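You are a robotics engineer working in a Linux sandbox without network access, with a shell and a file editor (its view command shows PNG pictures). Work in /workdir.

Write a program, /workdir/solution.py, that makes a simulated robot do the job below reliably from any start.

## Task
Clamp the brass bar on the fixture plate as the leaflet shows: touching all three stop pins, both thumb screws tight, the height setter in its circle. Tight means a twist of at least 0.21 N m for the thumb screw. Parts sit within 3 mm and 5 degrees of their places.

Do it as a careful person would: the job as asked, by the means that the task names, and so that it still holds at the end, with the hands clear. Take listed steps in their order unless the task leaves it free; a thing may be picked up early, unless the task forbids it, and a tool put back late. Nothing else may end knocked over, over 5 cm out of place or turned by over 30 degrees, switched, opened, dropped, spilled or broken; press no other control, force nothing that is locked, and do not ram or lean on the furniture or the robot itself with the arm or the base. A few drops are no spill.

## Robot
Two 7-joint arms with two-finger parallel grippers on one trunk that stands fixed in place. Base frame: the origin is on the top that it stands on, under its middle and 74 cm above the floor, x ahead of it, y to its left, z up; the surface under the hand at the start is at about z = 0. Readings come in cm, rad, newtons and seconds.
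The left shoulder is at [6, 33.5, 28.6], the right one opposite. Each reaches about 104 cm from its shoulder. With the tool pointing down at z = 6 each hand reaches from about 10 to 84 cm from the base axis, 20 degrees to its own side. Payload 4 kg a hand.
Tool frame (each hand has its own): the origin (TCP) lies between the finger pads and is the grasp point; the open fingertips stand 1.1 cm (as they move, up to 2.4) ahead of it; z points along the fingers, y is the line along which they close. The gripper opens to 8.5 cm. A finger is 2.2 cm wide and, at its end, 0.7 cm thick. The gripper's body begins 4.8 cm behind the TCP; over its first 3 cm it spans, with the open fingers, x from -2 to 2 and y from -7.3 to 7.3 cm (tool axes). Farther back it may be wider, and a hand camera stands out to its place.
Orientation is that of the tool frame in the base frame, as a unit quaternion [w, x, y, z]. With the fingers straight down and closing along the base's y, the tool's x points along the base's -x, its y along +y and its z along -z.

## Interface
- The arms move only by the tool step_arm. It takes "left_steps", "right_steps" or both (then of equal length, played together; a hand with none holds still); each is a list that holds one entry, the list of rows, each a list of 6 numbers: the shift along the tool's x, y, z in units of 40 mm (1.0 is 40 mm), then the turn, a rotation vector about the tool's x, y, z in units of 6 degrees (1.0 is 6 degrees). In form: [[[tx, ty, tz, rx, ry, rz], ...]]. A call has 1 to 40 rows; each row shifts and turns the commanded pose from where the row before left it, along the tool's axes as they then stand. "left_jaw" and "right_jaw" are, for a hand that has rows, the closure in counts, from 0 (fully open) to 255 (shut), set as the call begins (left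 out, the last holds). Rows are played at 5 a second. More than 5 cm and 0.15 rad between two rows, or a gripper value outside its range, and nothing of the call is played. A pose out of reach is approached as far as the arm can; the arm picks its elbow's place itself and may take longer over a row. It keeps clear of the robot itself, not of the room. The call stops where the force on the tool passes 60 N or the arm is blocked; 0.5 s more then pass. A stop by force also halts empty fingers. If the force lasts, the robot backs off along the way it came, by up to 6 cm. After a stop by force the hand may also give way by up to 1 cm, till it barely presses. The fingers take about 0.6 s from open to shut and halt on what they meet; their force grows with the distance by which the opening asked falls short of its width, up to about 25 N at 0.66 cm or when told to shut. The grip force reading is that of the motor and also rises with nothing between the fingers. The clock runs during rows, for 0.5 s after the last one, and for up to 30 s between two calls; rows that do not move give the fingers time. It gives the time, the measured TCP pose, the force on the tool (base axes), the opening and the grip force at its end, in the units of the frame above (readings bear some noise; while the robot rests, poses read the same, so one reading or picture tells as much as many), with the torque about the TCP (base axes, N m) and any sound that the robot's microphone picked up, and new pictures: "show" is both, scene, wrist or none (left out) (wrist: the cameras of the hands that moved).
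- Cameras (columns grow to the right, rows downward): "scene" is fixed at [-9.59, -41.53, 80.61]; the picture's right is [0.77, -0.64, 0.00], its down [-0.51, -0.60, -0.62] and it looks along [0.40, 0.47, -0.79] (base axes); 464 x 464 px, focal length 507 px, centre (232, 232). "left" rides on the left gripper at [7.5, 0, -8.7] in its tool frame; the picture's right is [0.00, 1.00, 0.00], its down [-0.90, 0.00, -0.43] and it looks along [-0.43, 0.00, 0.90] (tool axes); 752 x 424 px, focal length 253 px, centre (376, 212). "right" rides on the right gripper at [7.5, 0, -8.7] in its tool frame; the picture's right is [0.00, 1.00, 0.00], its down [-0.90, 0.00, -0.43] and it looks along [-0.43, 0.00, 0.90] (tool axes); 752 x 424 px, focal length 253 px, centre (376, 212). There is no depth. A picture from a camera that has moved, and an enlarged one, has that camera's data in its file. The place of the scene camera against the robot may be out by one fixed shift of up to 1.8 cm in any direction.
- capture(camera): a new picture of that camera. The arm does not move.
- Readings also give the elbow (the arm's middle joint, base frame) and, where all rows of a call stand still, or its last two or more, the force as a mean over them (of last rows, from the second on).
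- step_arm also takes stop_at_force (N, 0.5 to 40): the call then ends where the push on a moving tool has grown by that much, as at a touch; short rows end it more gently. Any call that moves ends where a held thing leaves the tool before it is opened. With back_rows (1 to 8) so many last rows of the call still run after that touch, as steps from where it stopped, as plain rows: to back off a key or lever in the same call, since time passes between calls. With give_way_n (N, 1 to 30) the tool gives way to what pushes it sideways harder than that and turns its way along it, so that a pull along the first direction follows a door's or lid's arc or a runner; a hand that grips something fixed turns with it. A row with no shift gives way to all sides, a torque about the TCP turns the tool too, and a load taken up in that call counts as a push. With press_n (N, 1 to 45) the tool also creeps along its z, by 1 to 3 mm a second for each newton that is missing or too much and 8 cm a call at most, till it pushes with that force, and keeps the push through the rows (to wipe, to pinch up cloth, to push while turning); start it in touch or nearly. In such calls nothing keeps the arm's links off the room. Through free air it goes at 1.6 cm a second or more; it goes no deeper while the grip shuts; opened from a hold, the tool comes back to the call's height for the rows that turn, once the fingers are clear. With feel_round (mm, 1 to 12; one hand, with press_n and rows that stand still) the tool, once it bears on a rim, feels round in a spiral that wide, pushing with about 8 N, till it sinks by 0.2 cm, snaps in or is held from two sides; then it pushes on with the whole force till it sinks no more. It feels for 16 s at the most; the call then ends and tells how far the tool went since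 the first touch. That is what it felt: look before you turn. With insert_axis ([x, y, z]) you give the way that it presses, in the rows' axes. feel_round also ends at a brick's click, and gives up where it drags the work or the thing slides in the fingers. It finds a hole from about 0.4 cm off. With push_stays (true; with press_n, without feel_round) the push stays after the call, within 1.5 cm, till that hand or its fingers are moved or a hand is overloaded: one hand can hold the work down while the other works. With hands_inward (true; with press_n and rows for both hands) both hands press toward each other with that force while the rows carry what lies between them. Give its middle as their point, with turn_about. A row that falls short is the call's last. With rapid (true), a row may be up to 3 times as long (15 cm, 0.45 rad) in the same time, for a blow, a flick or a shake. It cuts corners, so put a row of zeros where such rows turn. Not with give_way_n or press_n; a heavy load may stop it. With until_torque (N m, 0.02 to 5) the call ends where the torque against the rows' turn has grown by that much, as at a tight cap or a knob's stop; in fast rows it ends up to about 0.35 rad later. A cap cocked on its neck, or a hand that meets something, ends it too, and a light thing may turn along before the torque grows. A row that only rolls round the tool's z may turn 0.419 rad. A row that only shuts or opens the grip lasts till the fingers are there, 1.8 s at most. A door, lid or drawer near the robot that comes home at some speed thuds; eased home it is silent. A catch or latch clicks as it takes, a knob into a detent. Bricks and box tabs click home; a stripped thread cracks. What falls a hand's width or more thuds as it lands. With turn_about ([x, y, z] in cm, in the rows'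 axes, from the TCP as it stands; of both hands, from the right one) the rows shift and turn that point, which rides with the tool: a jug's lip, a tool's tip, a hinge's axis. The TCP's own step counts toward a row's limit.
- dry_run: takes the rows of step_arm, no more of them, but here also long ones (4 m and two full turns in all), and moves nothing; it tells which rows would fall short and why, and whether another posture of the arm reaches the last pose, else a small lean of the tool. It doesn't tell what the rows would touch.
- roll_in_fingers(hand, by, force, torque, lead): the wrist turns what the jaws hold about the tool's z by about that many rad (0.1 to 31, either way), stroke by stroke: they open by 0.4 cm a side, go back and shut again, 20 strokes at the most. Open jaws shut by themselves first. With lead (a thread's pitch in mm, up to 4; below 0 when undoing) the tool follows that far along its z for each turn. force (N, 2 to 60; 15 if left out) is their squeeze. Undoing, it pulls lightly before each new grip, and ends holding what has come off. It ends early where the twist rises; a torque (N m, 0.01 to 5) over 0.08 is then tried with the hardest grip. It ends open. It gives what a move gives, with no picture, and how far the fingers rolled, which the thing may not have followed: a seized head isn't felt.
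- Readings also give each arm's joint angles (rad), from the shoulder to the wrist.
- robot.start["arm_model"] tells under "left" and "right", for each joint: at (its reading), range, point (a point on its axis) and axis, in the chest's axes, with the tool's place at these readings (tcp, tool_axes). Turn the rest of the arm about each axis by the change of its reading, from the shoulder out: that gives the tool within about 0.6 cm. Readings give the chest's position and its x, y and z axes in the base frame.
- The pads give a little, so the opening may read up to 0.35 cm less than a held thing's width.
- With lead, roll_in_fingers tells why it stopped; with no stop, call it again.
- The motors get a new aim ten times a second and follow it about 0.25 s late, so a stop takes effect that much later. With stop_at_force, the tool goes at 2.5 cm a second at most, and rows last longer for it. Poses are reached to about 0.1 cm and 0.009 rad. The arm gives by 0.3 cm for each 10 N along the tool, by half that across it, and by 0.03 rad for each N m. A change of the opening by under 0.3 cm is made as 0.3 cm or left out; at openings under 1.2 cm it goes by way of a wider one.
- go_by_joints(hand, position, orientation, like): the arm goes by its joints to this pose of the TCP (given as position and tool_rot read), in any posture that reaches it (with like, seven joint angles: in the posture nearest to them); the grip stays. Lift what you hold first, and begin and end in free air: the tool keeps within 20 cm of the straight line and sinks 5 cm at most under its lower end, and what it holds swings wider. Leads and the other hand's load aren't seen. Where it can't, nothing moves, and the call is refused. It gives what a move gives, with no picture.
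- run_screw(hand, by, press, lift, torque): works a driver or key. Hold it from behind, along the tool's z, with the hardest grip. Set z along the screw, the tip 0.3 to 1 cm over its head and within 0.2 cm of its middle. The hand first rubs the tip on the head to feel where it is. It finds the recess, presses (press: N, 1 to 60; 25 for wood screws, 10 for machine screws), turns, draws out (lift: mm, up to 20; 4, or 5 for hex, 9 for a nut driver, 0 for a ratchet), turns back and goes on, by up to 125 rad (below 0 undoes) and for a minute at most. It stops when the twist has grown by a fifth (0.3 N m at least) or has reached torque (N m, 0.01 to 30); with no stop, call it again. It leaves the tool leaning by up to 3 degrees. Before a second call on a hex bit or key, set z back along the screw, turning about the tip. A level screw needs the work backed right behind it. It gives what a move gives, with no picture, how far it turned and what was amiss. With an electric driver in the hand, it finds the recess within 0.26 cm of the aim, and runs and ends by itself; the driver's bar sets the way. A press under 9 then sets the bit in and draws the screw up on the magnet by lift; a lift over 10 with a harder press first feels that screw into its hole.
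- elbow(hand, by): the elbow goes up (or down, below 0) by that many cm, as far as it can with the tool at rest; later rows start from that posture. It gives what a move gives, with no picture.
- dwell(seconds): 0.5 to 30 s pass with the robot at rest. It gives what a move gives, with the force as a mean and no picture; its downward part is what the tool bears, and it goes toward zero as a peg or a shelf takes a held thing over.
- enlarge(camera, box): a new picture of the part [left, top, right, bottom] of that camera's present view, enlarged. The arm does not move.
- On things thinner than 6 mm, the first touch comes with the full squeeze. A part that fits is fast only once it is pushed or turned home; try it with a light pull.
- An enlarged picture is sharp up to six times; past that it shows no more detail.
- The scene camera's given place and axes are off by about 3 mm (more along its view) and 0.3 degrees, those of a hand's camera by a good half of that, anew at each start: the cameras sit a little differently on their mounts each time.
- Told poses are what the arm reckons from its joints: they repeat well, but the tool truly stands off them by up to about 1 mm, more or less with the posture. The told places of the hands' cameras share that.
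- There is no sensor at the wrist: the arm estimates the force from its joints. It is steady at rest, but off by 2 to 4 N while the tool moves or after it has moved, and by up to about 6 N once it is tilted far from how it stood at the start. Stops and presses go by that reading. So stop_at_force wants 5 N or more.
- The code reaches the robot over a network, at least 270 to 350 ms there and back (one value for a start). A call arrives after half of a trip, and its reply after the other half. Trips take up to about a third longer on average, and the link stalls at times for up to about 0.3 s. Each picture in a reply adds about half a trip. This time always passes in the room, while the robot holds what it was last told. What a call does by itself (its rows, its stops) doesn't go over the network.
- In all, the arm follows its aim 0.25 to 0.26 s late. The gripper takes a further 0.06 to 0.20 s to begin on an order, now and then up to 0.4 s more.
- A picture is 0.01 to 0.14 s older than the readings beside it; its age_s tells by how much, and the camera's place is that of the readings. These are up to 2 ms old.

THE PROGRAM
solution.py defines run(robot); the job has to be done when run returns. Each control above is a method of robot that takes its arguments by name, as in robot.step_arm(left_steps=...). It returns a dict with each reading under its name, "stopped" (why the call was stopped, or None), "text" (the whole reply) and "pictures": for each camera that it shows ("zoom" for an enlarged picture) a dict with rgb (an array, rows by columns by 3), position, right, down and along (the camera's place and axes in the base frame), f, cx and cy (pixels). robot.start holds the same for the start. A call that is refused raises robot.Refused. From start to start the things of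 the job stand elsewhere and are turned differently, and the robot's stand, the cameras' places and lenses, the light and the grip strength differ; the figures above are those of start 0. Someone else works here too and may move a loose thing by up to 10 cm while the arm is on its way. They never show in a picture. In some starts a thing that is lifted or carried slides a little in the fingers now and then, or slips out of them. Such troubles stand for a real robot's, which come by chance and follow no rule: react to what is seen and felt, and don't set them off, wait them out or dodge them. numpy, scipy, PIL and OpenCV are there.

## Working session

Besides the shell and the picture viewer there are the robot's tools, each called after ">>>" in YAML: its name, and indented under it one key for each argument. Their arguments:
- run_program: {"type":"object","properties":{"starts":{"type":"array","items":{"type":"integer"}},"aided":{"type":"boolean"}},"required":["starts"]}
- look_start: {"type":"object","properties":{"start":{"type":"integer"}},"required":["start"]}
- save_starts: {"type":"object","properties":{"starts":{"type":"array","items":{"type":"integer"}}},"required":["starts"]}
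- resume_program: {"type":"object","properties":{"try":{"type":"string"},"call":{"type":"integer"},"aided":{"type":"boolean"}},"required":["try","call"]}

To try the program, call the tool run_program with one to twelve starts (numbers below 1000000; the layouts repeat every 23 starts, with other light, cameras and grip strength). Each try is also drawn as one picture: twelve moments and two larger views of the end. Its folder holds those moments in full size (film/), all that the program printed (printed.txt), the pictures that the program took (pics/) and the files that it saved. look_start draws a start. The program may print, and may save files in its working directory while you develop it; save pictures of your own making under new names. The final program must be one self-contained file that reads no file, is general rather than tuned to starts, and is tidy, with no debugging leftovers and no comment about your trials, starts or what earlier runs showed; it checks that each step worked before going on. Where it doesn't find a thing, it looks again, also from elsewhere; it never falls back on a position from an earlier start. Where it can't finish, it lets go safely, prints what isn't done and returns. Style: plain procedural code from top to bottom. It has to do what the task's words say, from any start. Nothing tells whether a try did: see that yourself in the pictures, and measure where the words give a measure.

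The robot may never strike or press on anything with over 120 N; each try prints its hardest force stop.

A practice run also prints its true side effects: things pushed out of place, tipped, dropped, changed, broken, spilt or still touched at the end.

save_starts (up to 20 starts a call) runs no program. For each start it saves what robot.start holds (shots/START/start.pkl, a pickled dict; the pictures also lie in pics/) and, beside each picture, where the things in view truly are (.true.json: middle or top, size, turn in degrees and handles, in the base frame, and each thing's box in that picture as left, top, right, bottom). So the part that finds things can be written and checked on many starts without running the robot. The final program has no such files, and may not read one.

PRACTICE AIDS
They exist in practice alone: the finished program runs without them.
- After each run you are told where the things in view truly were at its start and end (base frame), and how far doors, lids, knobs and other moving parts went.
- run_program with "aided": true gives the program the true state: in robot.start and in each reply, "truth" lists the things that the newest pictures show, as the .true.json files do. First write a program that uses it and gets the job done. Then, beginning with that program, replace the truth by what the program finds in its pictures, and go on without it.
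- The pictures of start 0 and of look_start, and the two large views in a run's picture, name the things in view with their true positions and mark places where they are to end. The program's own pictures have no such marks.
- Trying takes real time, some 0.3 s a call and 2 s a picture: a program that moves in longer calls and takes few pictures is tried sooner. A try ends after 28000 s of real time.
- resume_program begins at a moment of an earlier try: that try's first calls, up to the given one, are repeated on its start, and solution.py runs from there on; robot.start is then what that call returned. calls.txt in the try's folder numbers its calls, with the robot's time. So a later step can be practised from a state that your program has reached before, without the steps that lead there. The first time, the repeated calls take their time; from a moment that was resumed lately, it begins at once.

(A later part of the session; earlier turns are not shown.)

>>> run_program:
  starts: [122,123,124,125,126,127,128,129,130,131,132,136]
  aided: false

```text
start 122: the program ran to its end; ended at 1434 s after 540 calls; force stops 0; side effects: none; picture: runs/035_start122/film.png
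truly, at the start (base frame, cm): rest button middle [45.7, 16.4, 1.1], turned 110.0 degrees; stop pin middle [5.1, 9.4, 1.8], turned 60.0 degrees; rest button middle [14.7, 9.8, 1.1], turned 143.0 degrees; stop pin middle [21.8, 8.5, 0.6], turned -66.0 degrees; rest button middle [20.4, -0.6, 1.1], turned -111.0 degrees; stop pin middle [50.1, 25.9, 1.8], turned 167.0 degrees; brass bar middle [30.1, -52.8, 0.6], turned -3.0 degrees; heel post middle [33.6, 4.5, 2.1], turned 36.0 degrees; clamp strap middle [27.4, -29.2, 0.6], turned -17.0 degrees; heel post middle [12.3, 19.3, 2.1], turned 116.0 degrees; clamp strap middle [44.8, -31.5, 0.6], turned 59.0 degrees; height setter middle [14.3, -36.3, 1.0], turned -40.0 degrees; thumb screw middle [47.8, -44.6, 1.6], turned -37.0 degrees; thumb screw middle [37.6, -35.8, 1.6], turned -95.0 degrees; clamping leaflet middle [61.5, -10.2, 13.3], turned -86.0 degrees
truly, at the end (base frame, cm): stop pin middle [34.2, -14.0, 2.3], turned 45.0 degrees; stop pin middle [29.5, -5.4, 2.3], turned 124.0 degrees; stop pin middle [34.1, -8.0, 2.3], turned 167.0 degrees; brass bar middle [31.1, -10.9, 3.6], turned 90.0 degrees; heel post middle [31.0, -22.0, 2.9], turned 34.0 degrees; clamp strap middle [31.0, -3.1, 4.8], turned 90.0 degrees; heel post middle [31.0, 0.0, 2.9], turned 71.0 degrees; clamp strap middle [31.0, -18.9, 4.8], turned -90.0 degrees; height setter middle [31.0, -11.0, 5.2], turned -116.0 degrees; thumb screw middle [31.0, -3.4, 4.5], turned 22.0 degrees; thumb screw middle [31.0, -18.6, 4.5], turned -4.0 degrees; cover middle [29.0, 51.5, 0.8], turned -90.0 degrees
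Done.

start 123: the program ran to its end; ended at 1391 s after 485 calls; force stops 0; side effects: none; picture: runs/035_start123/film.png
truly, at the start (base frame, cm): rest button middle [9.4, 17.7, 1.1], turned -45.0 degrees; stop pin middle [10.1, 9.8, 1.8], turned -126.0 degrees; rest button middle [13.7, -2.0, 1.1], turned -177.0 degrees; stop pin middle [47.1, 15.1, 1.8], turned 150.0 degrees; rest button middle [19.0, -12.1, 1.1], turned 119.0 degrees; stop pin middle [16.6, 24.6, 1.8], turned 172.0 degrees; brass bar middle [22.7, -46.3, 0.6], turned -79.0 degrees; heel post middle [49.2, 0.9, 2.1], turned 155.0 degrees; clamp strap middle [48.3, -49.9, 0.6], turned -82.0 degrees; heel post middle [49.2, 10.7, 2.1], turned -30.0 degrees; clamp strap middle [42.3, -24.6, 0.6], turned -122.0 degrees; height setter middle [12.3, -10.1, 1.0], turned 112.0 degrees; thumb screw middle [17.1, -33.1, 1.6], turned -73.0 degrees; thumb screw middle [32.4, -32.4, 1.6], turned 13.0 degrees; clamping leaflet middle [62.2, -16.3, 13.3], turned -91.0 degrees
truly, at the end (base frame, cm): rest button middle [29.7, -7.8, 1.9], turned 0.0 degrees; stop pin middle [29.5, -5.3, 2.3], turned 130.0 degrees; rest button middle [32.3, -7.8, 1.9], turned 153.0 degrees; stop pin middle [34.2, -8.0, 2.3], turned -135.0 degrees; rest button middle [31.0, -14.5, 1.9], turned -61.0 degrees; stop pin middle [34.1, -14.0, 2.3], turned -97.0 degrees; brass bar middle [31.1, -10.9, 3.6], turned -90.0 degrees; clamp strap middle [31.0, -18.9, 4.8], turned -90.0 degrees; heel post middle [31.0, -22.0, 2.9], turned -30.0 degrees; clamp strap middle [31.0, -3.1, 4.8], turned 90.0 degrees; height setter middle [31.1, -11.0, 5.2], turned 172.0 degrees; thumb screw middle [31.0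, -3.4, 4.5], turned 34.0 degrees; thumb screw middle [31.0, -18.6, 4.5], turned 16.0 degrees; cover middle [29.0, 51.5, 0.8], turned -90.0 degrees; speed knob middle [39.5, 48.5, 0.9], turned -90.0 degrees; fan middle [39.5, 57.0, 1.4], turned -90.0 degrees
Done.

start 124: the program ran to its end; ended at 1354 s after 500 calls; force stops 0; side effects: none; picture: runs/035_start124/film.png
truly, at the start (base frame, cm): rest button middle [27.5, 5.3, 1.1], turned -118.0 degrees; stop pin middle [41.6, 15.3, 1.8], turned 89.0 degrees; rest button middle [37.5, -10.0, 1.1], turned -62.0 degrees; stop pin middle [34.0, 1.9, 1.8], turned -130.0 degrees; rest button middle [31.4, -18.8, 1.1], turned 168.0 degrees; stop pin middle [9.2, -19.2, 1.8], turned 48.0 degrees; brass bar middle [17.7, -30.8, 0.6], turned -172.0 degrees; heel post middle [24.2, -14.0, 2.9], turned 40.0 degrees; clamp strap middle [-4.4, -42.6, 0.6], turned -86.0 degrees; heel post middle [23.0, 24.7, 2.1], turned -123.0 degrees; clamp strap middle [34.9, -24.5, 0.6], turned -19.0 degrees; height setter middle [33.5, -50.6, 1.0], turned 30.0 degrees; thumb screw middle [8.6, -13.6, 1.6], turned 5.0 degrees; thumb screw middle [21.7, -53.6, 1.6], turned -46.0 degrees; clamping leaflet middle [52.0, -9.5, 13.3], turned -93.0 degrees
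truly, at the end (base frame, cm): rest button middle [21.0, -14.5, 1.9], turned -164.0 degrees; stop pin middle [24.1, -14.0, 2.3], turned 108.0 degrees; stop pin middle [24.2, -8.0, 2.3], turned -179.0 degrees; rest button middle [19.7, -7.8, 1.9], turned -117.0 degrees; stop pin middle [19.5, -5.3, 2.3], turned 90.0 degrees; brass bar middle [21.1, -10.9, 3.6], turned 90.0 degrees; heel post middle [21.0, 0.0, 2.9], turned 27.0 degrees; clamp strap middle [21.0, -3.1, 4.8], turned 90.0 degrees; heel post middle [21.0, -22.0, 2.9], turned 132.0 degrees; clamp strap middle [21.0, -18.9, 4.8], turned -91.0 degrees; height setter middle [21.0, -11.0, 5.2], turned 150.0 degrees; thumb screw middle [21.0, -18.6, 4.5], turned 11.0 degrees; thumb screw middle [21.0, -3.4, 4.5], turned -66.0 degrees; speed knob middle [29.5, 48.5, 0.9], turned -90.0 degrees; fan middle [29.5, 57.0, 1.4], turned -90.0 degrees; cover middle [19.0, 51.5, 0.8], turned -90.0 degrees
Done.

start 125: the program ran to its end; ended at 1628 s after 574 calls; force stops 0; side effects: none; picture: runs/035_start125/film.png
truly, at the start (base frame, cm): rest button middle [12.5, 15.3, 1.1], turned 157.0 degrees; stop pin middle [39.8, 13.2, 0.6], turned -103.0 degrees; rest button middle [26.7, 43.2, 1.1], turned 30.0 degrees; stop pin middle [40.8, 21.8, 1.8], turned -28.0 degrees; rest button middle [20.3, 2.4, 1.1], turned -159.0 degrees; stop pin middle [44.7, 17.0, 0.6], turned 115.0 degrees; brass bar middle [19.6, -23.0, 0.6], turned -151.0 degrees; heel post middle [32.6, 50.6, 2.1], turned -82.0 degrees; clamp strap middle [17.3, -4.8, 0.6], turned -32.0 degrees; heel post middle [20.4, 18.6, 2.1], turned -2.0 degrees; clamp strap middle [34.1, -32.5, 0.6], turned -156.0 degrees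; height setter middle [29.8, -16.7, 1.0], turned 126.0 degrees; thumb screw middle [39.8, -3.4, 1.6], turned -124.0 degrees; thumb screw middle [44.6, -16.5, 1.6], turned -104.0 degrees; clamping leaflet middle [56.7, 11.7, 13.3], turned -91.0 degrees; speed knob middle [39.5, 68.5, 0.9], turned -90.0 degrees
truly, at the end (base frame, cm): rest button middle [29.7, 12.2, 1.9], turned -158.0 degrees; stop pin middle [29.5, 14.7, 2.3], turned 45.0 degrees; rest button middle [31.0, 5.5, 1.9], turned 45.0 degrees; stop pin middle [34.2, 12.0, 2.3], turned 45.0 degrees; rest button middle [32.3, 12.2, 1.9], turned 171.0 degrees; stop pin middle [34.2, 6.0, 2.3], turned -45.0 degrees; brass bar middle [31.1, 9.1, 3.6], turned -90.0 degrees; heel post middle [31.0, -2.0, 2.9], turned 158.0 degrees; clamp strap middle [31.0, 1.1, 4.8], turned -90.0 degrees; heel post middle [31.0, 20.0, 2.9], turned -3.0 degrees; clamp strap middle [31.0, 16.9, 4.8], turned 90.0 degrees; height setter middle [31.0, 9.1, 5.2], turned -175.0 degrees; thumb screw middle [31.0, 16.6, 4.5], turned 32.0 degrees; thumb screw middle [31.0, 1.4, 4.5], turned 38.0 degrees; speed knob middle [39.5, 68.5, 0.9], turned -90.0 degrees; cover middle [29.0, 71.5, 0.8], turned -90.0 degrees
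Done.

start 126: the program ran to its end; ended at 1157 s after 427 calls; force stops 0; side effects: none; picture: runs/035_start126/film.png
truly, at the start (base frame, cm): rest button middle [38.8, 7.1, 1.1], turned -26.0 degrees; stop pin middle [43.1, 14.1, 1.8], turned 75.0 degrees; rest button middle [3.4, 19.8, 1.1], turned 127.0 degrees; stop pin middle [39.7, 28.0, 1.8], turned 179.0 degrees; rest button middle [14.6, 14.0, 1.1], turned -124.0 degrees; stop pin middle [15.0, 5.9, 1.8], turned -86.0 degrees; brass bar middle [12.6, -22.4, 0.6], turned -97.0 degrees; heel post middle [25.0, 14.8, 2.1], turned 158.0 degrees; clamp strap middle [41.6, -45.0, 0.6], turned -122.0 degrees; heel post middle [10.2, -2.8, 2.1], turned -26.0 degrees; clamp strap middle [41.6, -2.3, 0.6], turned -78.0 degrees; height setter middle [38.1, -25.8, 1.0], turned -91.0 degrees; thumb screw middle [15.6, -36.2, 1.6], turned -159.0 degrees; thumb screw middle [21.5, -27.5, 1.6], turned -102.0 degrees; clamping leaflet middle [56.8, -8.6, 13.3], turned -88.0 degrees
truly, at the end (base frame, cm): rest button middle [27.3, 2.2, 1.9], turned 3.0 degrees; stop pin middle [29.1, -4.0, 2.3], turned 60.0 degrees; rest button middle [26.0, -4.5, 1.9], turned 81.0 degrees; stop pin middle [24.5, 4.7, 2.3], turned 90.0 degrees; rest button middle [24.7, 2.2, 1.9], turned -110.0 degrees; stop pin middle [29.1, 2.0, 2.3], turned -34.0 degrees; brass bar middle [26.1, -0.9, 3.6], turned -90.0 degrees; heel post middle [26.0, -12.0, 2.9], turned 106.0 degrees; clamp strap middle [26.0, 6.9, 4.8], turned 90.0 degrees; heel post middle [26.0, 10.0, 2.9], turned 49.0 degrees; clamp strap middle [26.0, -8.9, 4.8], turned -90.0 degrees; height setter middle [26.1, -0.8, 5.2], turned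 -2.0 degrees; thumb screw middle [26.0, -8.6, 4.5], turned 5.0 degrees; thumb screw middle [26.0, 6.6, 4.5], turned 10.0 degrees; cover middle [24.0, 61.5, 0.8], turned -90.0 degrees
Done.

start 127: the program ran to its end; ended at 1501 s after 534 calls; force stops 0; side effects: none; picture: runs/035_start127/film.png
truly, at the start (base frame, cm): rest button middle [15.4, 24.1, 1.1], turned 26.0 degrees; stop pin middle [17.9, 39.4, 1.8], turned 19.0 degrees; rest button middle [27.8, 44.5, 1.1], turned 82.0 degrees; stop pin middle [39.4, 24.9, 1.8], turned 130.0 degrees; rest button middle [19.4, 14.5, 2.3], turned -52.0 degrees; stop pin middle [38.2, 49.1, 1.8], turned 105.0 degrees; brass bar middle [22.2, -8.2, 0.6], turned -10.0 degrees; heel post middle [17.4, 29.9, 2.1], turned -84.0 degrees; clamp strap middle [44.7, 4.0, 0.6], turned -7.0 degrees; heel post middle [30.5, 24.0, 2.1], turned 72.0 degrees; clamp strap middle [19.8, 13.4, 0.6], turned 111.0 degrees; height setter middle [40.9, -9.8, 1.0], turned -121.0 degrees; thumb screw middle [12.7, -14.6, 1.6], turned 71.0 degrees; thumb screw middle [38.7, -35.8, 1.6], turned -60.0 degrees; clamping leaflet middle [62.0, 17.6, 13.3], turned -92.0 degrees; speed knob middle [39.5, 68.5, 0.9], turned -90.0 degrees
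truly, at the end (base frame, cm): rest button middle [29.7, 12.2, 1.9], turned 86.0 degrees; stop pin middle [29.5, 14.7, 2.3], turned -23.0 degrees; rest button middle [31.0, 5.5, 1.9], turned 81.0 degrees; stop pin middle [34.2, 6.0, 2.3], turned 135.0 degrees; rest button middle [32.3, 12.2, 1.9], turned -67.0 degrees; stop pin middle [34.2, 12.0, 2.3], turned 14.0 degrees; brass bar middle [31.1, 9.1, 3.6], turned -90.0 degrees; heel post middle [31.0, -2.0, 2.9], turned 81.0 degrees; clamp strap middle [31.0, 16.9, 4.8], turned 90.0 degrees; heel post middle [31.0, 20.0, 2.9], turned 73.0 degrees; clamp strap middle [30.9, 1.1, 4.8], turned -89.0 degrees; height setter middle [31.1, 9.1, 5.2], turned -46.0 degrees; thumb screw middle [31.0, 16.6, 4.5], turned -94.0 degrees; thumb screw middle [31.0, 1.4, 4.5], turned 19.0 degrees; speed knob middle [39.5, 68.5, 0.9], turned -90.0 degrees; cover middle [29.0, 71.5, 0.8], turned -90.0 degrees
Done.

start 128: the program ran to its end; ended at 1390 s after 503 calls; force stops 0; side effects: none; picture: runs/035_start128/film.png
truly, at the start (base frame, cm): rest button middle [40.6, -0.6, 1.1], turned -40.0 degrees; stop pin middle [17.2, 6.5, 1.8], turned -94.0 degrees; rest button middle [29.7, 30.9, 1.1], turned 136.0 degrees; stop pin middle [43.8, 3.8, 1.8], turned 66.0 degrees; rest button middle [16.6, 11.8, 1.1], turned 106.0 degrees; stop pin middle [44.7, 20.9, 1.8], turned 15.0 degrees; brass bar middle [47.8, -39.5, 0.6], turned 21.0 degrees; heel post middle [35.1, 9.2, 0.9], turned 30.0 degrees; heel post middle [39.6, -9.7, 2.1], turned -81.0 degrees; clamp strap middle [22.8, -48.2, 0.6], turned -164.0 degrees; height setter middle [38.2, -28.3, 1.0], turned 40.0 degrees; thumb screw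 middle [22.5, -25.2, 1.6], turned 125.0 degrees; clamping leaflet middle [57.7, -6.9, 13.3], turned -89.0 degrees
truly, at the end (base frame, cm): stop pin middle [29.2, -3.0, 2.3], turned -91.0 degrees; rest button middle [26.0, -9.5, 1.9], turned 173.0 degrees; stop pin middle [29.1, -9.0, 2.3], turned 35.0 degrees; rest button middle [24.7, -2.8, 1.9], turned 107.0 degrees; stop pin middle [24.5, -0.3, 2.3], turned 90.0 degrees; brass bar middle [26.1, -5.9, 3.6], turned 90.0 degrees; heel post middle [26.0, -17.0, 2.9], turned 35.0 degrees; clamp strap middle [26.1, -13.9, 4.8], turned -90.0 degrees; heel post middle [26.0, 5.0, 2.9], turned -81.0 degrees; clamp strap middle [26.0, 1.9, 4.8], turned 90.0 degrees; height setter middle [26.1, -6.0, 5.2], turned 100.0 degrees; thumb screw middle [26.0, -13.6, 4.5], turned -84.0 degrees; thumb screw middle [26.0, 1.6, 4.5], turned 44.0 degrees; speed knob middle [34.5, 53.5, 0.9], turned -90.0 degrees; cover middle [24.0, 56.5, 0.8], turned -90.0 degrees; fan middle [34.5, 62.0, 1.4], turned -90.0 degrees
Done.

start 129: the program ran to its end; ended at 50 s after 18 calls; force stops 0; side effects: none; picture: runs/035_start129/film.png
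truly, at the start (base frame, cm): rest button middle [43.9, -10.7, 1.1], turned -36.0 degrees; stop pin middle [26.4, -4.6, 1.8], turned 10.0 degrees; rest button middle [41.5, -8.0, 0.8], turned 88.0 degrees; stop pin middle [8.8, -9.2, 1.8], turned -123.0 degrees; rest button middle [8.3, 2.9, 1.1], turned 118.0 degrees; stop pin middle [45.5, -17.7, 1.8], turned -164.0 degrees; brass bar middle [31.0, -44.8, 0.6], turned 82.0 degrees; heel post middle [41.4, -16.7, 2.1], turned -5.0 degrees; clamp strap middle [18.1, -16.6, 0.6], turned -76.0 degrees; heel post middle [45.6, -4.8, 2.1], turned -94.0 degrees; clamp strap middle [14.9, -48.6, 0.6], turned 163.0 degrees; height setter middle [25.7, -58.9, 1.0], turned -68.0 degrees; thumb screw middle [34.1, -63.0, 1.6], turned -20.0 degrees; thumb screw middle [41.2, -36.2, 1.6], turned -126.0 degrees; clamping leaflet middle [58.7, -25.4, 13.3], turned -90.0 degrees
truly, at the end (base frame, cm): rest button middle [43.9, -10.7, 1.1], turned -36.0 degrees; stop pin middle [26.4, -4.6, 1.8], turned 10.0 degrees; rest button middle [41.5, -8.0, 0.8], turned 88.0 degrees; stop pin middle [8.8, -9.2, 1.8], turned -123.0 degrees; rest button middle [8.3, 2.9, 1.1], turned 118.0 degrees; stop pin middle [45.5, -17.7, 1.8], turned -164.0 degrees; brass bar middle [31.0, -44.8, 0.6], turned 82.0 degrees; heel post middle [41.4, -16.7, 2.1], turned -5.0 degrees; clamp strap middle [18.1, -16.6, 0.6], turned -76.0 degrees; heel post middle [45.6, -4.8, 2.1], turned -94.0 degrees; clamp strap middle [14.9, -48.6, 0.6], turned 163.0 degrees; height setter middle [25.7, -58.9, 1.0], turned -68.0 degrees; thumb screw middle [34.1, -63.0, 1.6], turned -20.0 degrees; thumb screw middle [41.2, -36.2, 1.6], turned -126.0 degrees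; fan middle [39.5, 47.0, 1.4], turned -90.0 degrees; cover middle [29.0, 41.5, 0.8], turned -90.0 degrees
Not done: the job was broken off (need at least one array to concatenate).

start 130: the program ran to its end; ended at 1416 s after 525 calls; force stops 0; side effects: none; picture: runs/035_start130/film.png
truly, at the start (base frame, cm): rest button middle [45.1, 4.3, 1.1], turned -67.0 degrees; stop pin middle [23.6, 20.1, 1.8], turned 113.0 degrees; rest button middle [13.3, 6.7, 1.1], turned 142.0 degrees; stop pin middle [38.7, -0.9, 1.8], turned -57.0 degrees; rest button middle [47.3, -21.9, 1.1], turned -136.0 degrees; stop pin middle [48.6, -8.7, 1.8], turned 40.0 degrees; brass bar middle [27.6, -35.5, 0.6], turned 87.0 degrees; heel post middle [60.2, 6.7, 2.1], turned -153.0 degrees; clamp strap middle [12.9, -22.6, 0.6], turned 56.0 degrees; heel post middle [42.8, 29.1, 2.1], turned -164.0 degrees; clamp strap middle [13.3, -40.1, 0.6], turned -97.0 degrees; height setter middle [39.1, -28.0, 1.0], turned 21.0 degrees; thumb screw middle [38.7, -34.6, 1.6], turned -30.0 degrees; thumb screw middle [37.3, -54.3, 1.6], turned 18.0 degrees; clamping leaflet middle [61.4, -18.0, 13.3], turned -90.0 degrees
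truly, at the end (base frame, cm): stop pin middle [29.5, -5.3, 2.3], turned 23.0 degrees; rest button middle [31.0, -14.5, 1.9], turned 67.0 degrees; stop pin middle [34.2, -14.0, 2.3], turned -45.0 degrees; rest button middle [32.3, -7.8, 1.9], turned -136.0 degrees; stop pin middle [34.2, -8.0, 2.3], turned 135.0 degrees; brass bar middle [31.1, -10.9, 3.6], turned 90.0 degrees; heel post middle [31.0, -22.0, 2.9], turned 123.0 degrees; clamp strap middle [31.0, -18.9, 4.8], turned -90.0 degrees; heel post middle [31.0, 0.0, 2.9], turned -164.0 degrees; clamp strap middle [31.1, -3.1, 4.8], turned 90.0 degrees; height setter middle [31.0, -10.9, 5.2], turned 65.0 degrees; thumb screw middle [31.0, -18.6, 4.5], turned 26.0 degrees; thumb screw middle [31.0, -3.4, 4.5], turned 39.0 degrees
Done.

start 131: the program ran to its end; ended at 1311 s after 461 calls; force stops 0; side effects: none; picture: runs/035_start131/film.png
truly, at the start (base frame, cm): rest button middle [23.3, 11.5, 1.1], turned 36.0 degrees; stop pin middle [14.9, 11.9, 1.8], turned 70.0 degrees; rest button middle [41.2, 41.3, 1.1], turned 119.0 degrees; stop pin middle [44.5, 2.4, 1.8], turned -17.0 degrees; rest button middle [44.2, -13.8, 1.1], turned 72.0 degrees; brass bar middle [11.8, -5.8, 0.6], turned -3.0 degrees; heel post middle [43.7, 29.5, 2.1], turned -95.0 degrees; clamp strap middle [28.0, -43.1, 0.6], turned 172.0 degrees; heel post middle [42.8, -12.1, 0.9], turned -93.0 degrees; clamp strap middle [15.8, -28.7, 0.6], turned -176.0 degrees; height setter middle [25.4, -24.8, 1.0], turned -55.0 degrees; thumb screw middle [41.9, -22.9, 1.6], turned -107.0 degrees; thumb screw middle [53.2, -29.4, 1.6], turned 40.0 degrees; clamping leaflet middle [59.7, 5.8, 13.3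], turned -89.0 degrees
truly, at the end (base frame, cm): stop pin middle [34.2, -4.0, 2.3], turned 89.0 degrees; stop pin middle [34.1, 2.0, 2.3], turned 35.0 degrees; stop pin middle [29.5, 4.7, 2.3], turned -157.0 degrees; brass bar middle [31.1, -0.9, 3.6], turned 90.0 degrees; clamp strap middle [31.0, -8.9, 4.8], turned -90.0 degrees; heel post middle [31.0, -12.0, 2.9], turned 27.0 degrees; clamp strap middle [31.0, 6.9, 4.8], turned 90.0 degrees; height setter middle [31.0, -1.0, 5.2], turned 5.0 degrees; thumb screw middle [31.0, -8.6, 4.5], turned 39.0 degrees; thumb screw middle [31.0, 6.6, 4.5], turned -95.0 degrees; speed knob middle [39.5, 58.5, 0.9], turned -90.0 degrees; cover middle [29.0, 61.5, 0.8], turned -90.0 degrees; fan middle [39.5, 67.0, 1.4], turned -90.0 degrees
Done.

start 132: the program ran to its end; ended at 1465 s after 510 calls; force stops 0; side effects: none; picture: runs/035_start132/film.png
truly, at the start (base frame, cm): rest button middle [41.1, 15.2, 1.1], turned 44.0 degrees; stop pin middle [34.5, 52.4, 1.8], turned 90.0 degrees; rest button middle [34.0, 21.6, 0.7], turned -95.0 degrees; stop pin middle [40.9, 25.5, 1.8], turned -40.0 degrees; rest button middle [38.2, 30.3, 1.1], turned -170.0 degrees; stop pin middle [22.8, 52.6, 1.8], turned -26.0 degrees; brass bar middle [26.2, -27.5, 0.6], turned -67.0 degrees; heel post middle [36.2, 11.9, 2.1], turned 63.0 degrees; clamp strap middle [38.6, 3.5, 0.6], turned 74.0 degrees; heel post middle [4.2, 23.8, 2.1], turned 75.0 degrees; clamp strap middle [44.4, -26.1, 0.6], turned 51.0 degrees; height setter middle [21.6, -6.6, 1.0], turned 178.0 degrees; thumb screw middle [7.7, -21.3, 1.6], turned 82.0 degrees; thumb screw middle [15.6, -16.4, 1.6], turned -112.0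 degrees; clamping leaflet middle [54.9, 16.9, 13.3], turned -89.0 degrees
truly, at the end (base frame, cm): stop pin middle [29.1, 11.0, 2.3], turned -75.0 degrees; stop pin middle [29.1, 17.0, 2.3], turned -101.0 degrees; stop pin middle [24.5, 19.7, 2.3], turned 78.0 degrees; brass bar middle [26.1, 14.1, 3.6], turned -90.0 degrees; heel post middle [26.0, 25.0, 2.9], turned 64.0 degrees; clamp strap middle [26.0, 6.0, 4.8], turned -90.0 degrees; heel post middle [26.0, 3.0, 2.9], turned 150.0 degrees; clamp strap middle [26.0, 21.9, 4.8], turned 90.0 degrees; height setter middle [26.0, 14.0, 5.2], turned 177.0 degrees; thumb screw middle [26.0, 21.6, 4.5], turned 35.0 degrees; thumb screw middle [26.0, 6.4, 4.5], turned -5.0 degrees; speed knob middle [34.5, 73.5, 0.9], turned -90.0 degrees; cover middle [24.0, 76.5, 0.8], turned -90.0 degrees
Done.

start 136: the program ran to its end; ended at 1445 s after 497 calls; force stops 0; side effects: none; picture: runs/035_start136/film.png
truly, at the start (base frame, cm): rest button middle [34.8, 24.7, 1.1], turned 117.0 degrees; rest button middle [40.3, 12.0, 1.1], turned -150.0 degrees; stop pin middle [21.6, 36.5, 1.8], turned -25.0 degrees; rest button middle [43.7, 26.0, 1.1], turned -140.0 degrees; stop pin middle [16.9, 23.8, 1.8], turned -123.0 degrees; brass bar middle [50.5, -27.7, 0.6], turned -179.0 degrees; heel post middle [11.9, 22.5, 2.1], turned -170.0 degrees; clamp strap middle [45.1, 19.0, 0.6], turned -41.0 degrees; heel post middle [50.8, 37.3, 2.1], turned -27.0 degrees; clamp strap middle [46.7, 5.4, 0.6], turned -45.0 degrees; height setter middle [21.5, -22.5, 1.0], turned 129.0 degrees; thumb screw middle [32.0, -9.3, 1.6], turned 175.0 degrees; thumb screw middle [47.0, -12.1, 1.6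], turned 173.0 degrees; clamping leaflet middle [63.0, 12.7, 13.3], turned -89.0 degrees; speed knob middle [39.5, 68.5, 0.9], turned -90.0 degrees
truly, at the end (base frame, cm): rest button middle [29.7, 12.2, 1.9], turned 46.0 degrees; stop pin middle [29.5, 14.6, 2.3], turned -145.0 degrees; stop pin middle [34.1, 6.0, 2.3], turned -11.0 degrees; stop pin middle [34.2, 12.0, 2.3], turned -124.0 degrees; brass bar middle [31.1, 9.1, 3.6], turned -90.0 degrees; heel post middle [31.0, -2.0, 2.9], turned -146.0 degrees; clamp strap middle [31.0, 16.9, 4.8], turned 90.0 degrees; clamp strap middle [31.0, 1.1, 4.8], turned -90.0 degrees; height setter middle [31.1, 9.0, 5.2], turned -157.0 degrees; thumb screw middle [31.0, 1.4, 4.5], turned -130.0 degrees; thumb screw middle [31.0, 16.6, 4.5], turned -98.0 degrees; speed knob middle [39.5, 68.5, 0.9], turned -90.0 degrees; cover middle [29.0, 71.5, 0.8], turned -90.0 degrees; fan middle [39.5, 77.0, 1.4], turned -90.0 degrees
Done.
```

```bash
cd /workdir; cat runs/035_start129/calls.txt | cut -c1-260; cat runs/035_start129/printed.txt; ls runs/035_start129 runs/035_start129/pics; cat src/50_survey.py
```

```text
1 1.5 s step_arm
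2 3.4 s go_by_joints
3 3.7 s capture
4 5.8 s go_by_joints
5 6.1 s capture
6 10.8 s go_by_joints
7 11.1 s capture
8 18.1 s go_by_joints
9 18.4 s capture
10 22.3 s go_by_joints
11 22.6 s capture
12 29.8 s go_by_joints
13 30.1 s capture
14 33.6 s go_by_joints
15 34.0 s capture
16 36.6 s step_arm
17 47.4 s go_by_joints
18 50.1 s go_by_joints
Not done: the job was broken off (need at least one array to concatenate).
runs/035_start129:
calls.txt
film
film.png
pics
printed.txt
solution.py

runs/035_start129/pics:
000_left.json
000_left.png
000_right.json
000_right.png
000_scene.json
000_scene.png
003_left.json
003_left.png
006_left.json
006_left.png
008_left.json
008_left.png
012_left.json
012_left.png
014_left.json
014_left.png
017_left.json
017_left.png
019_left.json
019_left.png
# ---------------------------------------------------------------- finding things

def match(layers, template, yaws):
    """Slide and turn a template of points (x, y, layer) over maps; best score and yaw by cell."""
    best, best_yaw = -np.inf, 0.0
    for yaw in yaws:
        maps = layers(yaw)
        steps = np.round(np.array(template)[:, :2] @ turn(yaw * UP)[:2, :2].T / CELL).astype(int)
        pad = np.abs(steps).max()
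        rows, columns = maps[0].shape
        maps = [np.pad(layer.astype(np.float32), pad) for layer in maps]
        total = sum(maps[point[2]][pad + i:pad + i + rows, pad + j:pad + j + columns]
                    for (i, j), point in zip(steps, template)) / len(template)
        best_yaw = np.where(total > best, yaw, best_yaw)
        best = np.maximum(best, total)
    return best, best_yaw


def peaks(score, apart, least, most):
    """Cells of the highest scores that lie apart."""
    score, found = score.copy(), []
    reach = int(apart / CELL)
    while len(found) < most and score.max() > least:
        i, j = np.unravel_index(score.argmax(), score.shape)
        found.append((i, j))
        score[max(i - reach, 0):i + reach + 1, max(j - reach, 0):j + reach + 1] = -np.inf
    return found


def rim_points(half, inset, layer, end_layer=None):
    x, y = half[0] - inset, half[1] - inset
    sides = [(u, s * y, layer) for u in np.linspace(-x, x, int(2 * x) + 2)[1:-1] for s in (-1, 1)]
    return sides + [(s * x, v, layer if end_layer is None else end_layer)
                    for v in np.linspace(-y, y, int(2 * y) + 3)[1:-1] for s in (-1, 1)]


def find_block(kind, layer, grid, middle):
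    """The pose of the rectangle of this kind that a map of its colour shows best, and its score."""
    template = rim_points(FLAT[kind], 0.5, 0) + rim_points(FLAT[kind], -0.5, 1)
    score, yaw = match(lambda _: [layer, 1 - layer], template, np.radians(np.arange(-90, 90, 6)))
    cell = np.unravel_index(score.argmax(), score.shape)
    return frame([*grid[cell], middle], turn(yaw[cell] * UP)), score[cell]


def measure_room(views):
    """Find the walls, the bench's rear edge and the leaflet: all are warmer in tint than the top."""
    grid = map_grid((-20, -90), (85, 70), CELL)
    S['fixed'] = {}
    tint, count = overhead(views, grid, 0, lambda shade: shade[..., 0] - shade[..., 2])
    tint, xs, ys = np.where(count > 0, tint[..., 0], 1.0), grid[:, 0, 0], grid[0, :, 1]
    off_x = np.percentile(tint[:, (ys > -50) & (ys < 50)], 15, axis=1) > 0.05
    off_y = np.percentile(tint[(xs > 12) & (xs < 58)], 25, axis=0) > 0.05
    warm = ramp(tint, 0.03, 0.09)
    front, rear = xs[off_x & (xs > 50)].min(initial=85), xs[off_x & (xs < 0)].max(initial=-20)
    right = ys[off_y & (ys < -45)].max(initial=-90)
    template = [(x, y, int(x < 0)) for y in np.arange(-20.5, 21, 1.0) for x in (-0.6, 0.6)]
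    template += [(x, s * y, int(y > 21)) for s in (-1, 1) for x in (0.4, 0.8, 1.2, 1.6) for y in (20.4, 22.2)]
    score, yaw = match(lambda _: [warm, 1 - warm], template, np.radians(np.arange(-20, 20.5, 1)))
    score[(xs < 30) | (xs > front - 10)] = 0
    score[:, ys > 40] = 0
    cell = np.unravel_index(score.argmax(), score.shape)
    foot = frame([*grid[cell], 0], turn(yaw[cell] * UP))
    S['fixed'] = {
        'walls': [box(frame([front + 49.5, 0, 0]), (50, 300, 300)), box(frame([0, right - 49.5, 0]), (300, 50, 300))],
        'leaflet': [box(foot @ frame([0, 0, 0], turn([0, 0.46, 0])) @ frame([6.8, 0, 15]), (7, 21.5, 15.5)),
                    box(foot @ frame([9.7, 0, 0]), (10, 21.5, 1))]}
    S['bench'] = np.array([rear + 0.5, right + 1]), np.array([front - 1, 70])


def find_fixtures(views):
    """Find the plate by its rings, then the wooden tray and rack; tells whether the plate was seen."""
    grid = map_grid(*S['bench'], CELL)
    colours = ['red', 'blue', 'yellow', 'wood', 'black']
    maps = overhead(views, grid, PLATE_TOP, lambda shade: np.dstack([likeness(c, shade) for c in colours]))[0]
    layers = [ndimage.gaussian_filter(maps[..., i], 0.4 / CELL) * 2 for i in range(3)] + [maps[..., 4]]
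    template = [(x, y, colours.index(colour)) for x, y, _, colour in RINGS if colour in colours]
    template += [(x, y, 3) for x in (-4, 4) for y in (-9, 9)]
    score, yaw = match(lambda _: layers, template, np.radians(np.arange(-180, 180, 4)))
    cell = np.unravel_index(score.argmax(), score.shape)
    plate = frame([*grid[cell], PLATE_TOP / 2], turn(yaw[cell] * UP))
    S['plate'], agreement = fit('plate', plate, nearest_views(views, plate[:3, 3], 6),
                                (1, 1, 0.02, 1e-4, 1e-4, 0.1), (0.6, 0.4, 0.3, 0.2, 0.15))
    if agreement < 0.2:
        return False
    calibrate(views)
    S['bench'][1][1] = min(70, S['plate'][1, 3] + 57)
    S['fixed']['next place'] = [box(frame([50, S['bench'][1][1] + 50 + beyond, 0]), (100, 50, height))
                                for beyond, height in ((0, 5), (5, 27))]
    wood = maps[..., 3]
    for kind in ('tray', 'rack'):
        if kind == 'rack':
            wood = overhead(views, grid, 2 * FLAT[kind][2], lambda shade: likeness('wood', shade))[0][..., 0]
            wood[distance_to(S['fixed'].get('tray', []), np.dstack([grid, 0 * wood])) < 4] = 0
        pose, score = find_block(kind, wood, grid, FLAT[kind][2])
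        if score > 0.65:
            pose = fit(kind, pose, nearest_views(views, pose[:3, 3], 4), (1, 1, 0.01, 1e-4, 1e-4, 0.1),
                       (0.7, 0.5, 0.3, 0.2))[0]
            S['fixed'][kind] = part_solids(kind, pose)
    return True


def nearest_views(views, point, most):
    """The pictures that show a point largest."""
    showing = [view for view in views if in_picture(view, pixels(view, point), 12)
               and not hidden(view['screens'] + tall_solids(), point[None], camera(view)[:3, 3])[0]]
    return sorted(showing, key=lambda view: np.linalg.norm(camera(view)[:3, 3] - point) / view['f'])[:most]
```

```bash
cd /workdir; cat src/20_motion.py; cat src/90_run.py; cat build.sh
```

```text
# ---------------------------------------------------------------- moving

def command(name, **arguments):
    """Give the robot an order and keep its readings; tells whether it took the order."""
    try:
        S['now'] = getattr(S['robot'], name)(**arguments)
    except S['robot'].Refused:
        return False
    return True


def set_jaw(hand, width):
    """Open the fingers to this width; 0 shuts them with their full force."""
    counts = 255 if width == 0 else int(np.clip((8.51 - width) / 0.0335, 0, 255))
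    command('step_arm', **{hand + '_steps': [[[0.0] * 6]], hand + '_jaw': counts})


def slide(hand, goal, step=2.0, **options):
    """Move the tool straight to a pose; tells whether it got there."""
    start = tool_pose(hand)
    shift = goal[:3, 3] - start[:3, 3]
    rotation = Rotation.from_matrix(start[:3, :3].T @ goal[:3, :3]).as_rotvec()
    count = int(np.clip(np.ceil(max(np.linalg.norm(shift) / step, np.linalg.norm(rotation) / 0.08)), 1, 40))
    rows = [[*map(float, shift @ start[:3, :3] @ turn(rotation * i / count) / count / 4.0),
             *map(float, np.degrees(rotation) / count / 6.0)] for i in range(count)]
    command('step_arm', **{hand + '_steps': [rows]}, **options)
    return not S['now']['stopped'] and np.linalg.norm(tool_pose(hand)[:3, 3] - goal[:3, 3]) < 0.4


def rest_pose(hand):
    if hand == 'left':
        return frame([30, 50, 36], hand_axes(0))
    return frame([33, np.clip(S['bench'][0][1] + 9, -52, -39), 38], hand_axes(0))


def posture_at(hand, pose):
    return posture(hand, pose[None])[0][0]


def way_points(hand, start, goal, detours):
    """Postures that a swing may pass: raised ones, some over the open bench, and scattered ones."""
    between = np.array([start + f * (goal - start) for f in (0, 0.33, 0.5, 0.67, 1)])
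    nodes = [posture_at(hand, rest_pose(hand))]
    for lift in (8, 18):
        q, possible = posture(hand, shifted(forward(hand, between)[2], lift * UP), between)
        nodes += list(q[possible])
    for x, y in ((32, 14), (36, 34)):
        home = posture_at(hand, frame([x, y * SIDE[hand], 27], hand_axes(0)))
        nodes += [np.append(home[:6], spin) for spin in between[::2, 6]]
    if detours:
        q = np.linspace(start, goal, 400) + np.random.default_rng(0).normal(0, 0.3, (400, 7)) * [1, 1, 0, 1, 1, 1, 1]
        tools = forward(hand, q)[2]
        q = q[((q > JOINT_LOW) & (q < JOINT_HIGH)).all(1) & (np.abs(q[:, 5]) > 0.2)
              & (np.abs(tools[:, 2, 3] - 24) < 16) & (tools[:, 2, 2] < -0.3)]
        nodes += list(q[::len(q) // detours + 1])
    return nodes


def route(hand, start, goal, width, solids, load, detours=0):
    """Postures that lead from one posture to another by clear, direct swings, or None."""
    nodes = [start, goal] + way_points(hand, start, goal, detours)
    gaps = np.minimum(clearance(hand, np.array(nodes), width, solids, load), 1.5)

    def is_clear(a, b):
        q = np.linspace(nodes[a], nodes[b], int(np.abs(nodes[b] - nodes[a]).max() / 0.05) + 8)
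        needed = min([1.5] + [gaps[i] - 0.15 for i in (a, b) if i < 2])
        return clearance(hand, q, width, solids, load).min() >= needed

    queue, reached = [(0.0, [0])], set()
    while queue:
        queue.sort(reverse=True)
        cost, path = queue.pop()
        if path[-1] in reached or (len(path) > 1 and not is_clear(*path[-2:])):
            continue
        if path[-1] == 1:
            return [nodes[i] for i in path[1:]]
        reached.add(path[-1])
        queue += [(cost + 1.2 + np.abs(node - nodes[path[-1]]).max(), path + [i])
                  for i, node in enumerate(nodes) if i not in reached and (i == 1 or gaps[i] == 1.5)]
    return None if detours else route(hand, start, goal, width, solids, load, 45)


def hop(hand, node, halvings=4):
    """Swing straight to a posture, in halves if the swing is wide or refused; tells whether it got there."""
    poses = forward(hand, np.linspace(joints(hand), node, 15))[2]
    track = poses[:, :3, 3]
    astray = np.linalg.norm(track - np.linspace(track[0], track[-1], 15), axis=1).max()
    if astray < 16 and track[:, 2].min() > track[[0, -1], 2].min() - 2.5:
        x, y, z, w = map(float, Rotation.from_matrix(poses[-1, :3, :3]).as_quat())
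        if command('go_by_joints', hand=hand, position=[*map(float, track[-1])],
                   orientation=[w, x, y, z], like=[*map(float, node)]):
            return not S['now']['stopped'] and np.abs(joints(hand) - node).max() < 0.35
    return halvings > 0 and hop(hand, (joints(hand) + node) / 2, halvings - 1) and hop(hand, node, halvings - 1)


def back_off(hand, solids):
    """Draw the tool a little way back, in the direction that leaves it the most room."""
    tool = tool_pose(hand)
    inward = unit(np.array([35, 10 * SIDE[hand], 35]) - tool[:3, 3])
    poses = np.array([shifted(tool, 6 * way) for way in (UP, -tool[:3, 2], inward, unit(inward + UP))])
    q, possible = posture(hand, poses, joints(hand))
    gaps = np.where(possible, clearance(hand, q, opening(hand), solids, held_spheres()), -np.inf)
    note('back off', hand, gaps)
    if gaps.max() > 0:
        slide(hand, poses[gaps.argmax()], 1.0, stop_at_force=15)


def swing_to(hand, goal):
    """Bring the tool to a pose in free air, by the joints; tells whether it got there."""
    q, possible = posture(hand, goal[None])
    solids = bench_solids() + arm_solids(other(hand))
    for _ in range(3 * possible[0]):
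        if np.abs(joints(hand) - q[0]).max() < 0.02:
            return True
        path = route(hand, joints(hand), q[0], opening(hand), solids, held_spheres())
        if path is None:
            note('no route', hand, joints(hand), q[0])
            back_off(hand, solids)
        elif all(hop(hand, node) for node in path):
            return np.linalg.norm(tool_pose(hand)[:3, 3] - goal[:3, 3]) < 0.5
        elif S['now']['stopped']:
            return False
    return False


def go_to(hand, goal):
    """Swing one hand to a pose once the other one is out of the way."""
    idle = other(hand)
    if np.linalg.norm(tool_pose(idle)[:3, 3] - rest_pose(idle)[:3, 3]) > 2:
        swing_to(idle, rest_pose(idle))
    return swing_to(hand, goal)


# ---------------------------------------------------------------- the job

def do_job():
    """Work through the leaflet; gives what is not done."""
    if not survey():
        return ['the fixture plate was not found']
    faults = ['the thumb screws are not tightened']
    for kinds in (SINKS, ['bar'], ['strap'], ['screw'], ['setter']):
        if not fit_all(kinds):
            break
        if 'bar' in kinds:
            push_home(fitted('bar', S['plate']))
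        if 'screw' in kinds:
            faults = clamp(fitted('bar', S['plate']))
    unfitted = [kind for kind, goal in goals() if not part_at(goal)]
    return [f'{unfitted.count(kind)} x {kind} not fitted' for kind in dict.fromkeys(unfitted)] + faults


def run(robot):
    unseen = [box(frame([70, 0, 0]), (25, 45, 24)), box(frame([72, 0, 100]), (10, 200, 100)),
              box(frame([0, -62, 100]), (200, 10, 100))]
    S.update(robot=robot, now=robot.start, parts=[], held=None, lost={}, doubted=[], avoided=[], white={},
             fixed={'unseen': unseen}, bench=(np.array([0, -48.0]), np.array([62, 50.0])),
             shift={hand: 0 * UP for hand in SIDE}, mount={hand: nominal_mount() for hand in SIDE})
    try:
        undone = do_job()
    except (robot.Refused, ArithmeticError, LookupError, TypeError, ValueError, cv2.error) as error:
        note('CRASH', traceback.format_exc())
        undone = [f'the job was broken off ({error})']
        if S['held'] is not None:
            lay_down(S['holder'])
            S['held'] = None
    for hand in SIDE:
        swing_to(hand, rest_pose(hand))
    print('Not done: ' + '; '.join(undone) + '.' if undone else 'Done.')
#!/bin/bash
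# build.sh final | build.sh dev [extra.py]
cd /workdir
if [ "$1" = final ]; then cat src/*.py | grep -v '^ *note(' > solution.py; else cat src/*.py tools/dev.py $2 > solution.py; fi
python3 -m py_compile solution.py && wc -l solution.py
```

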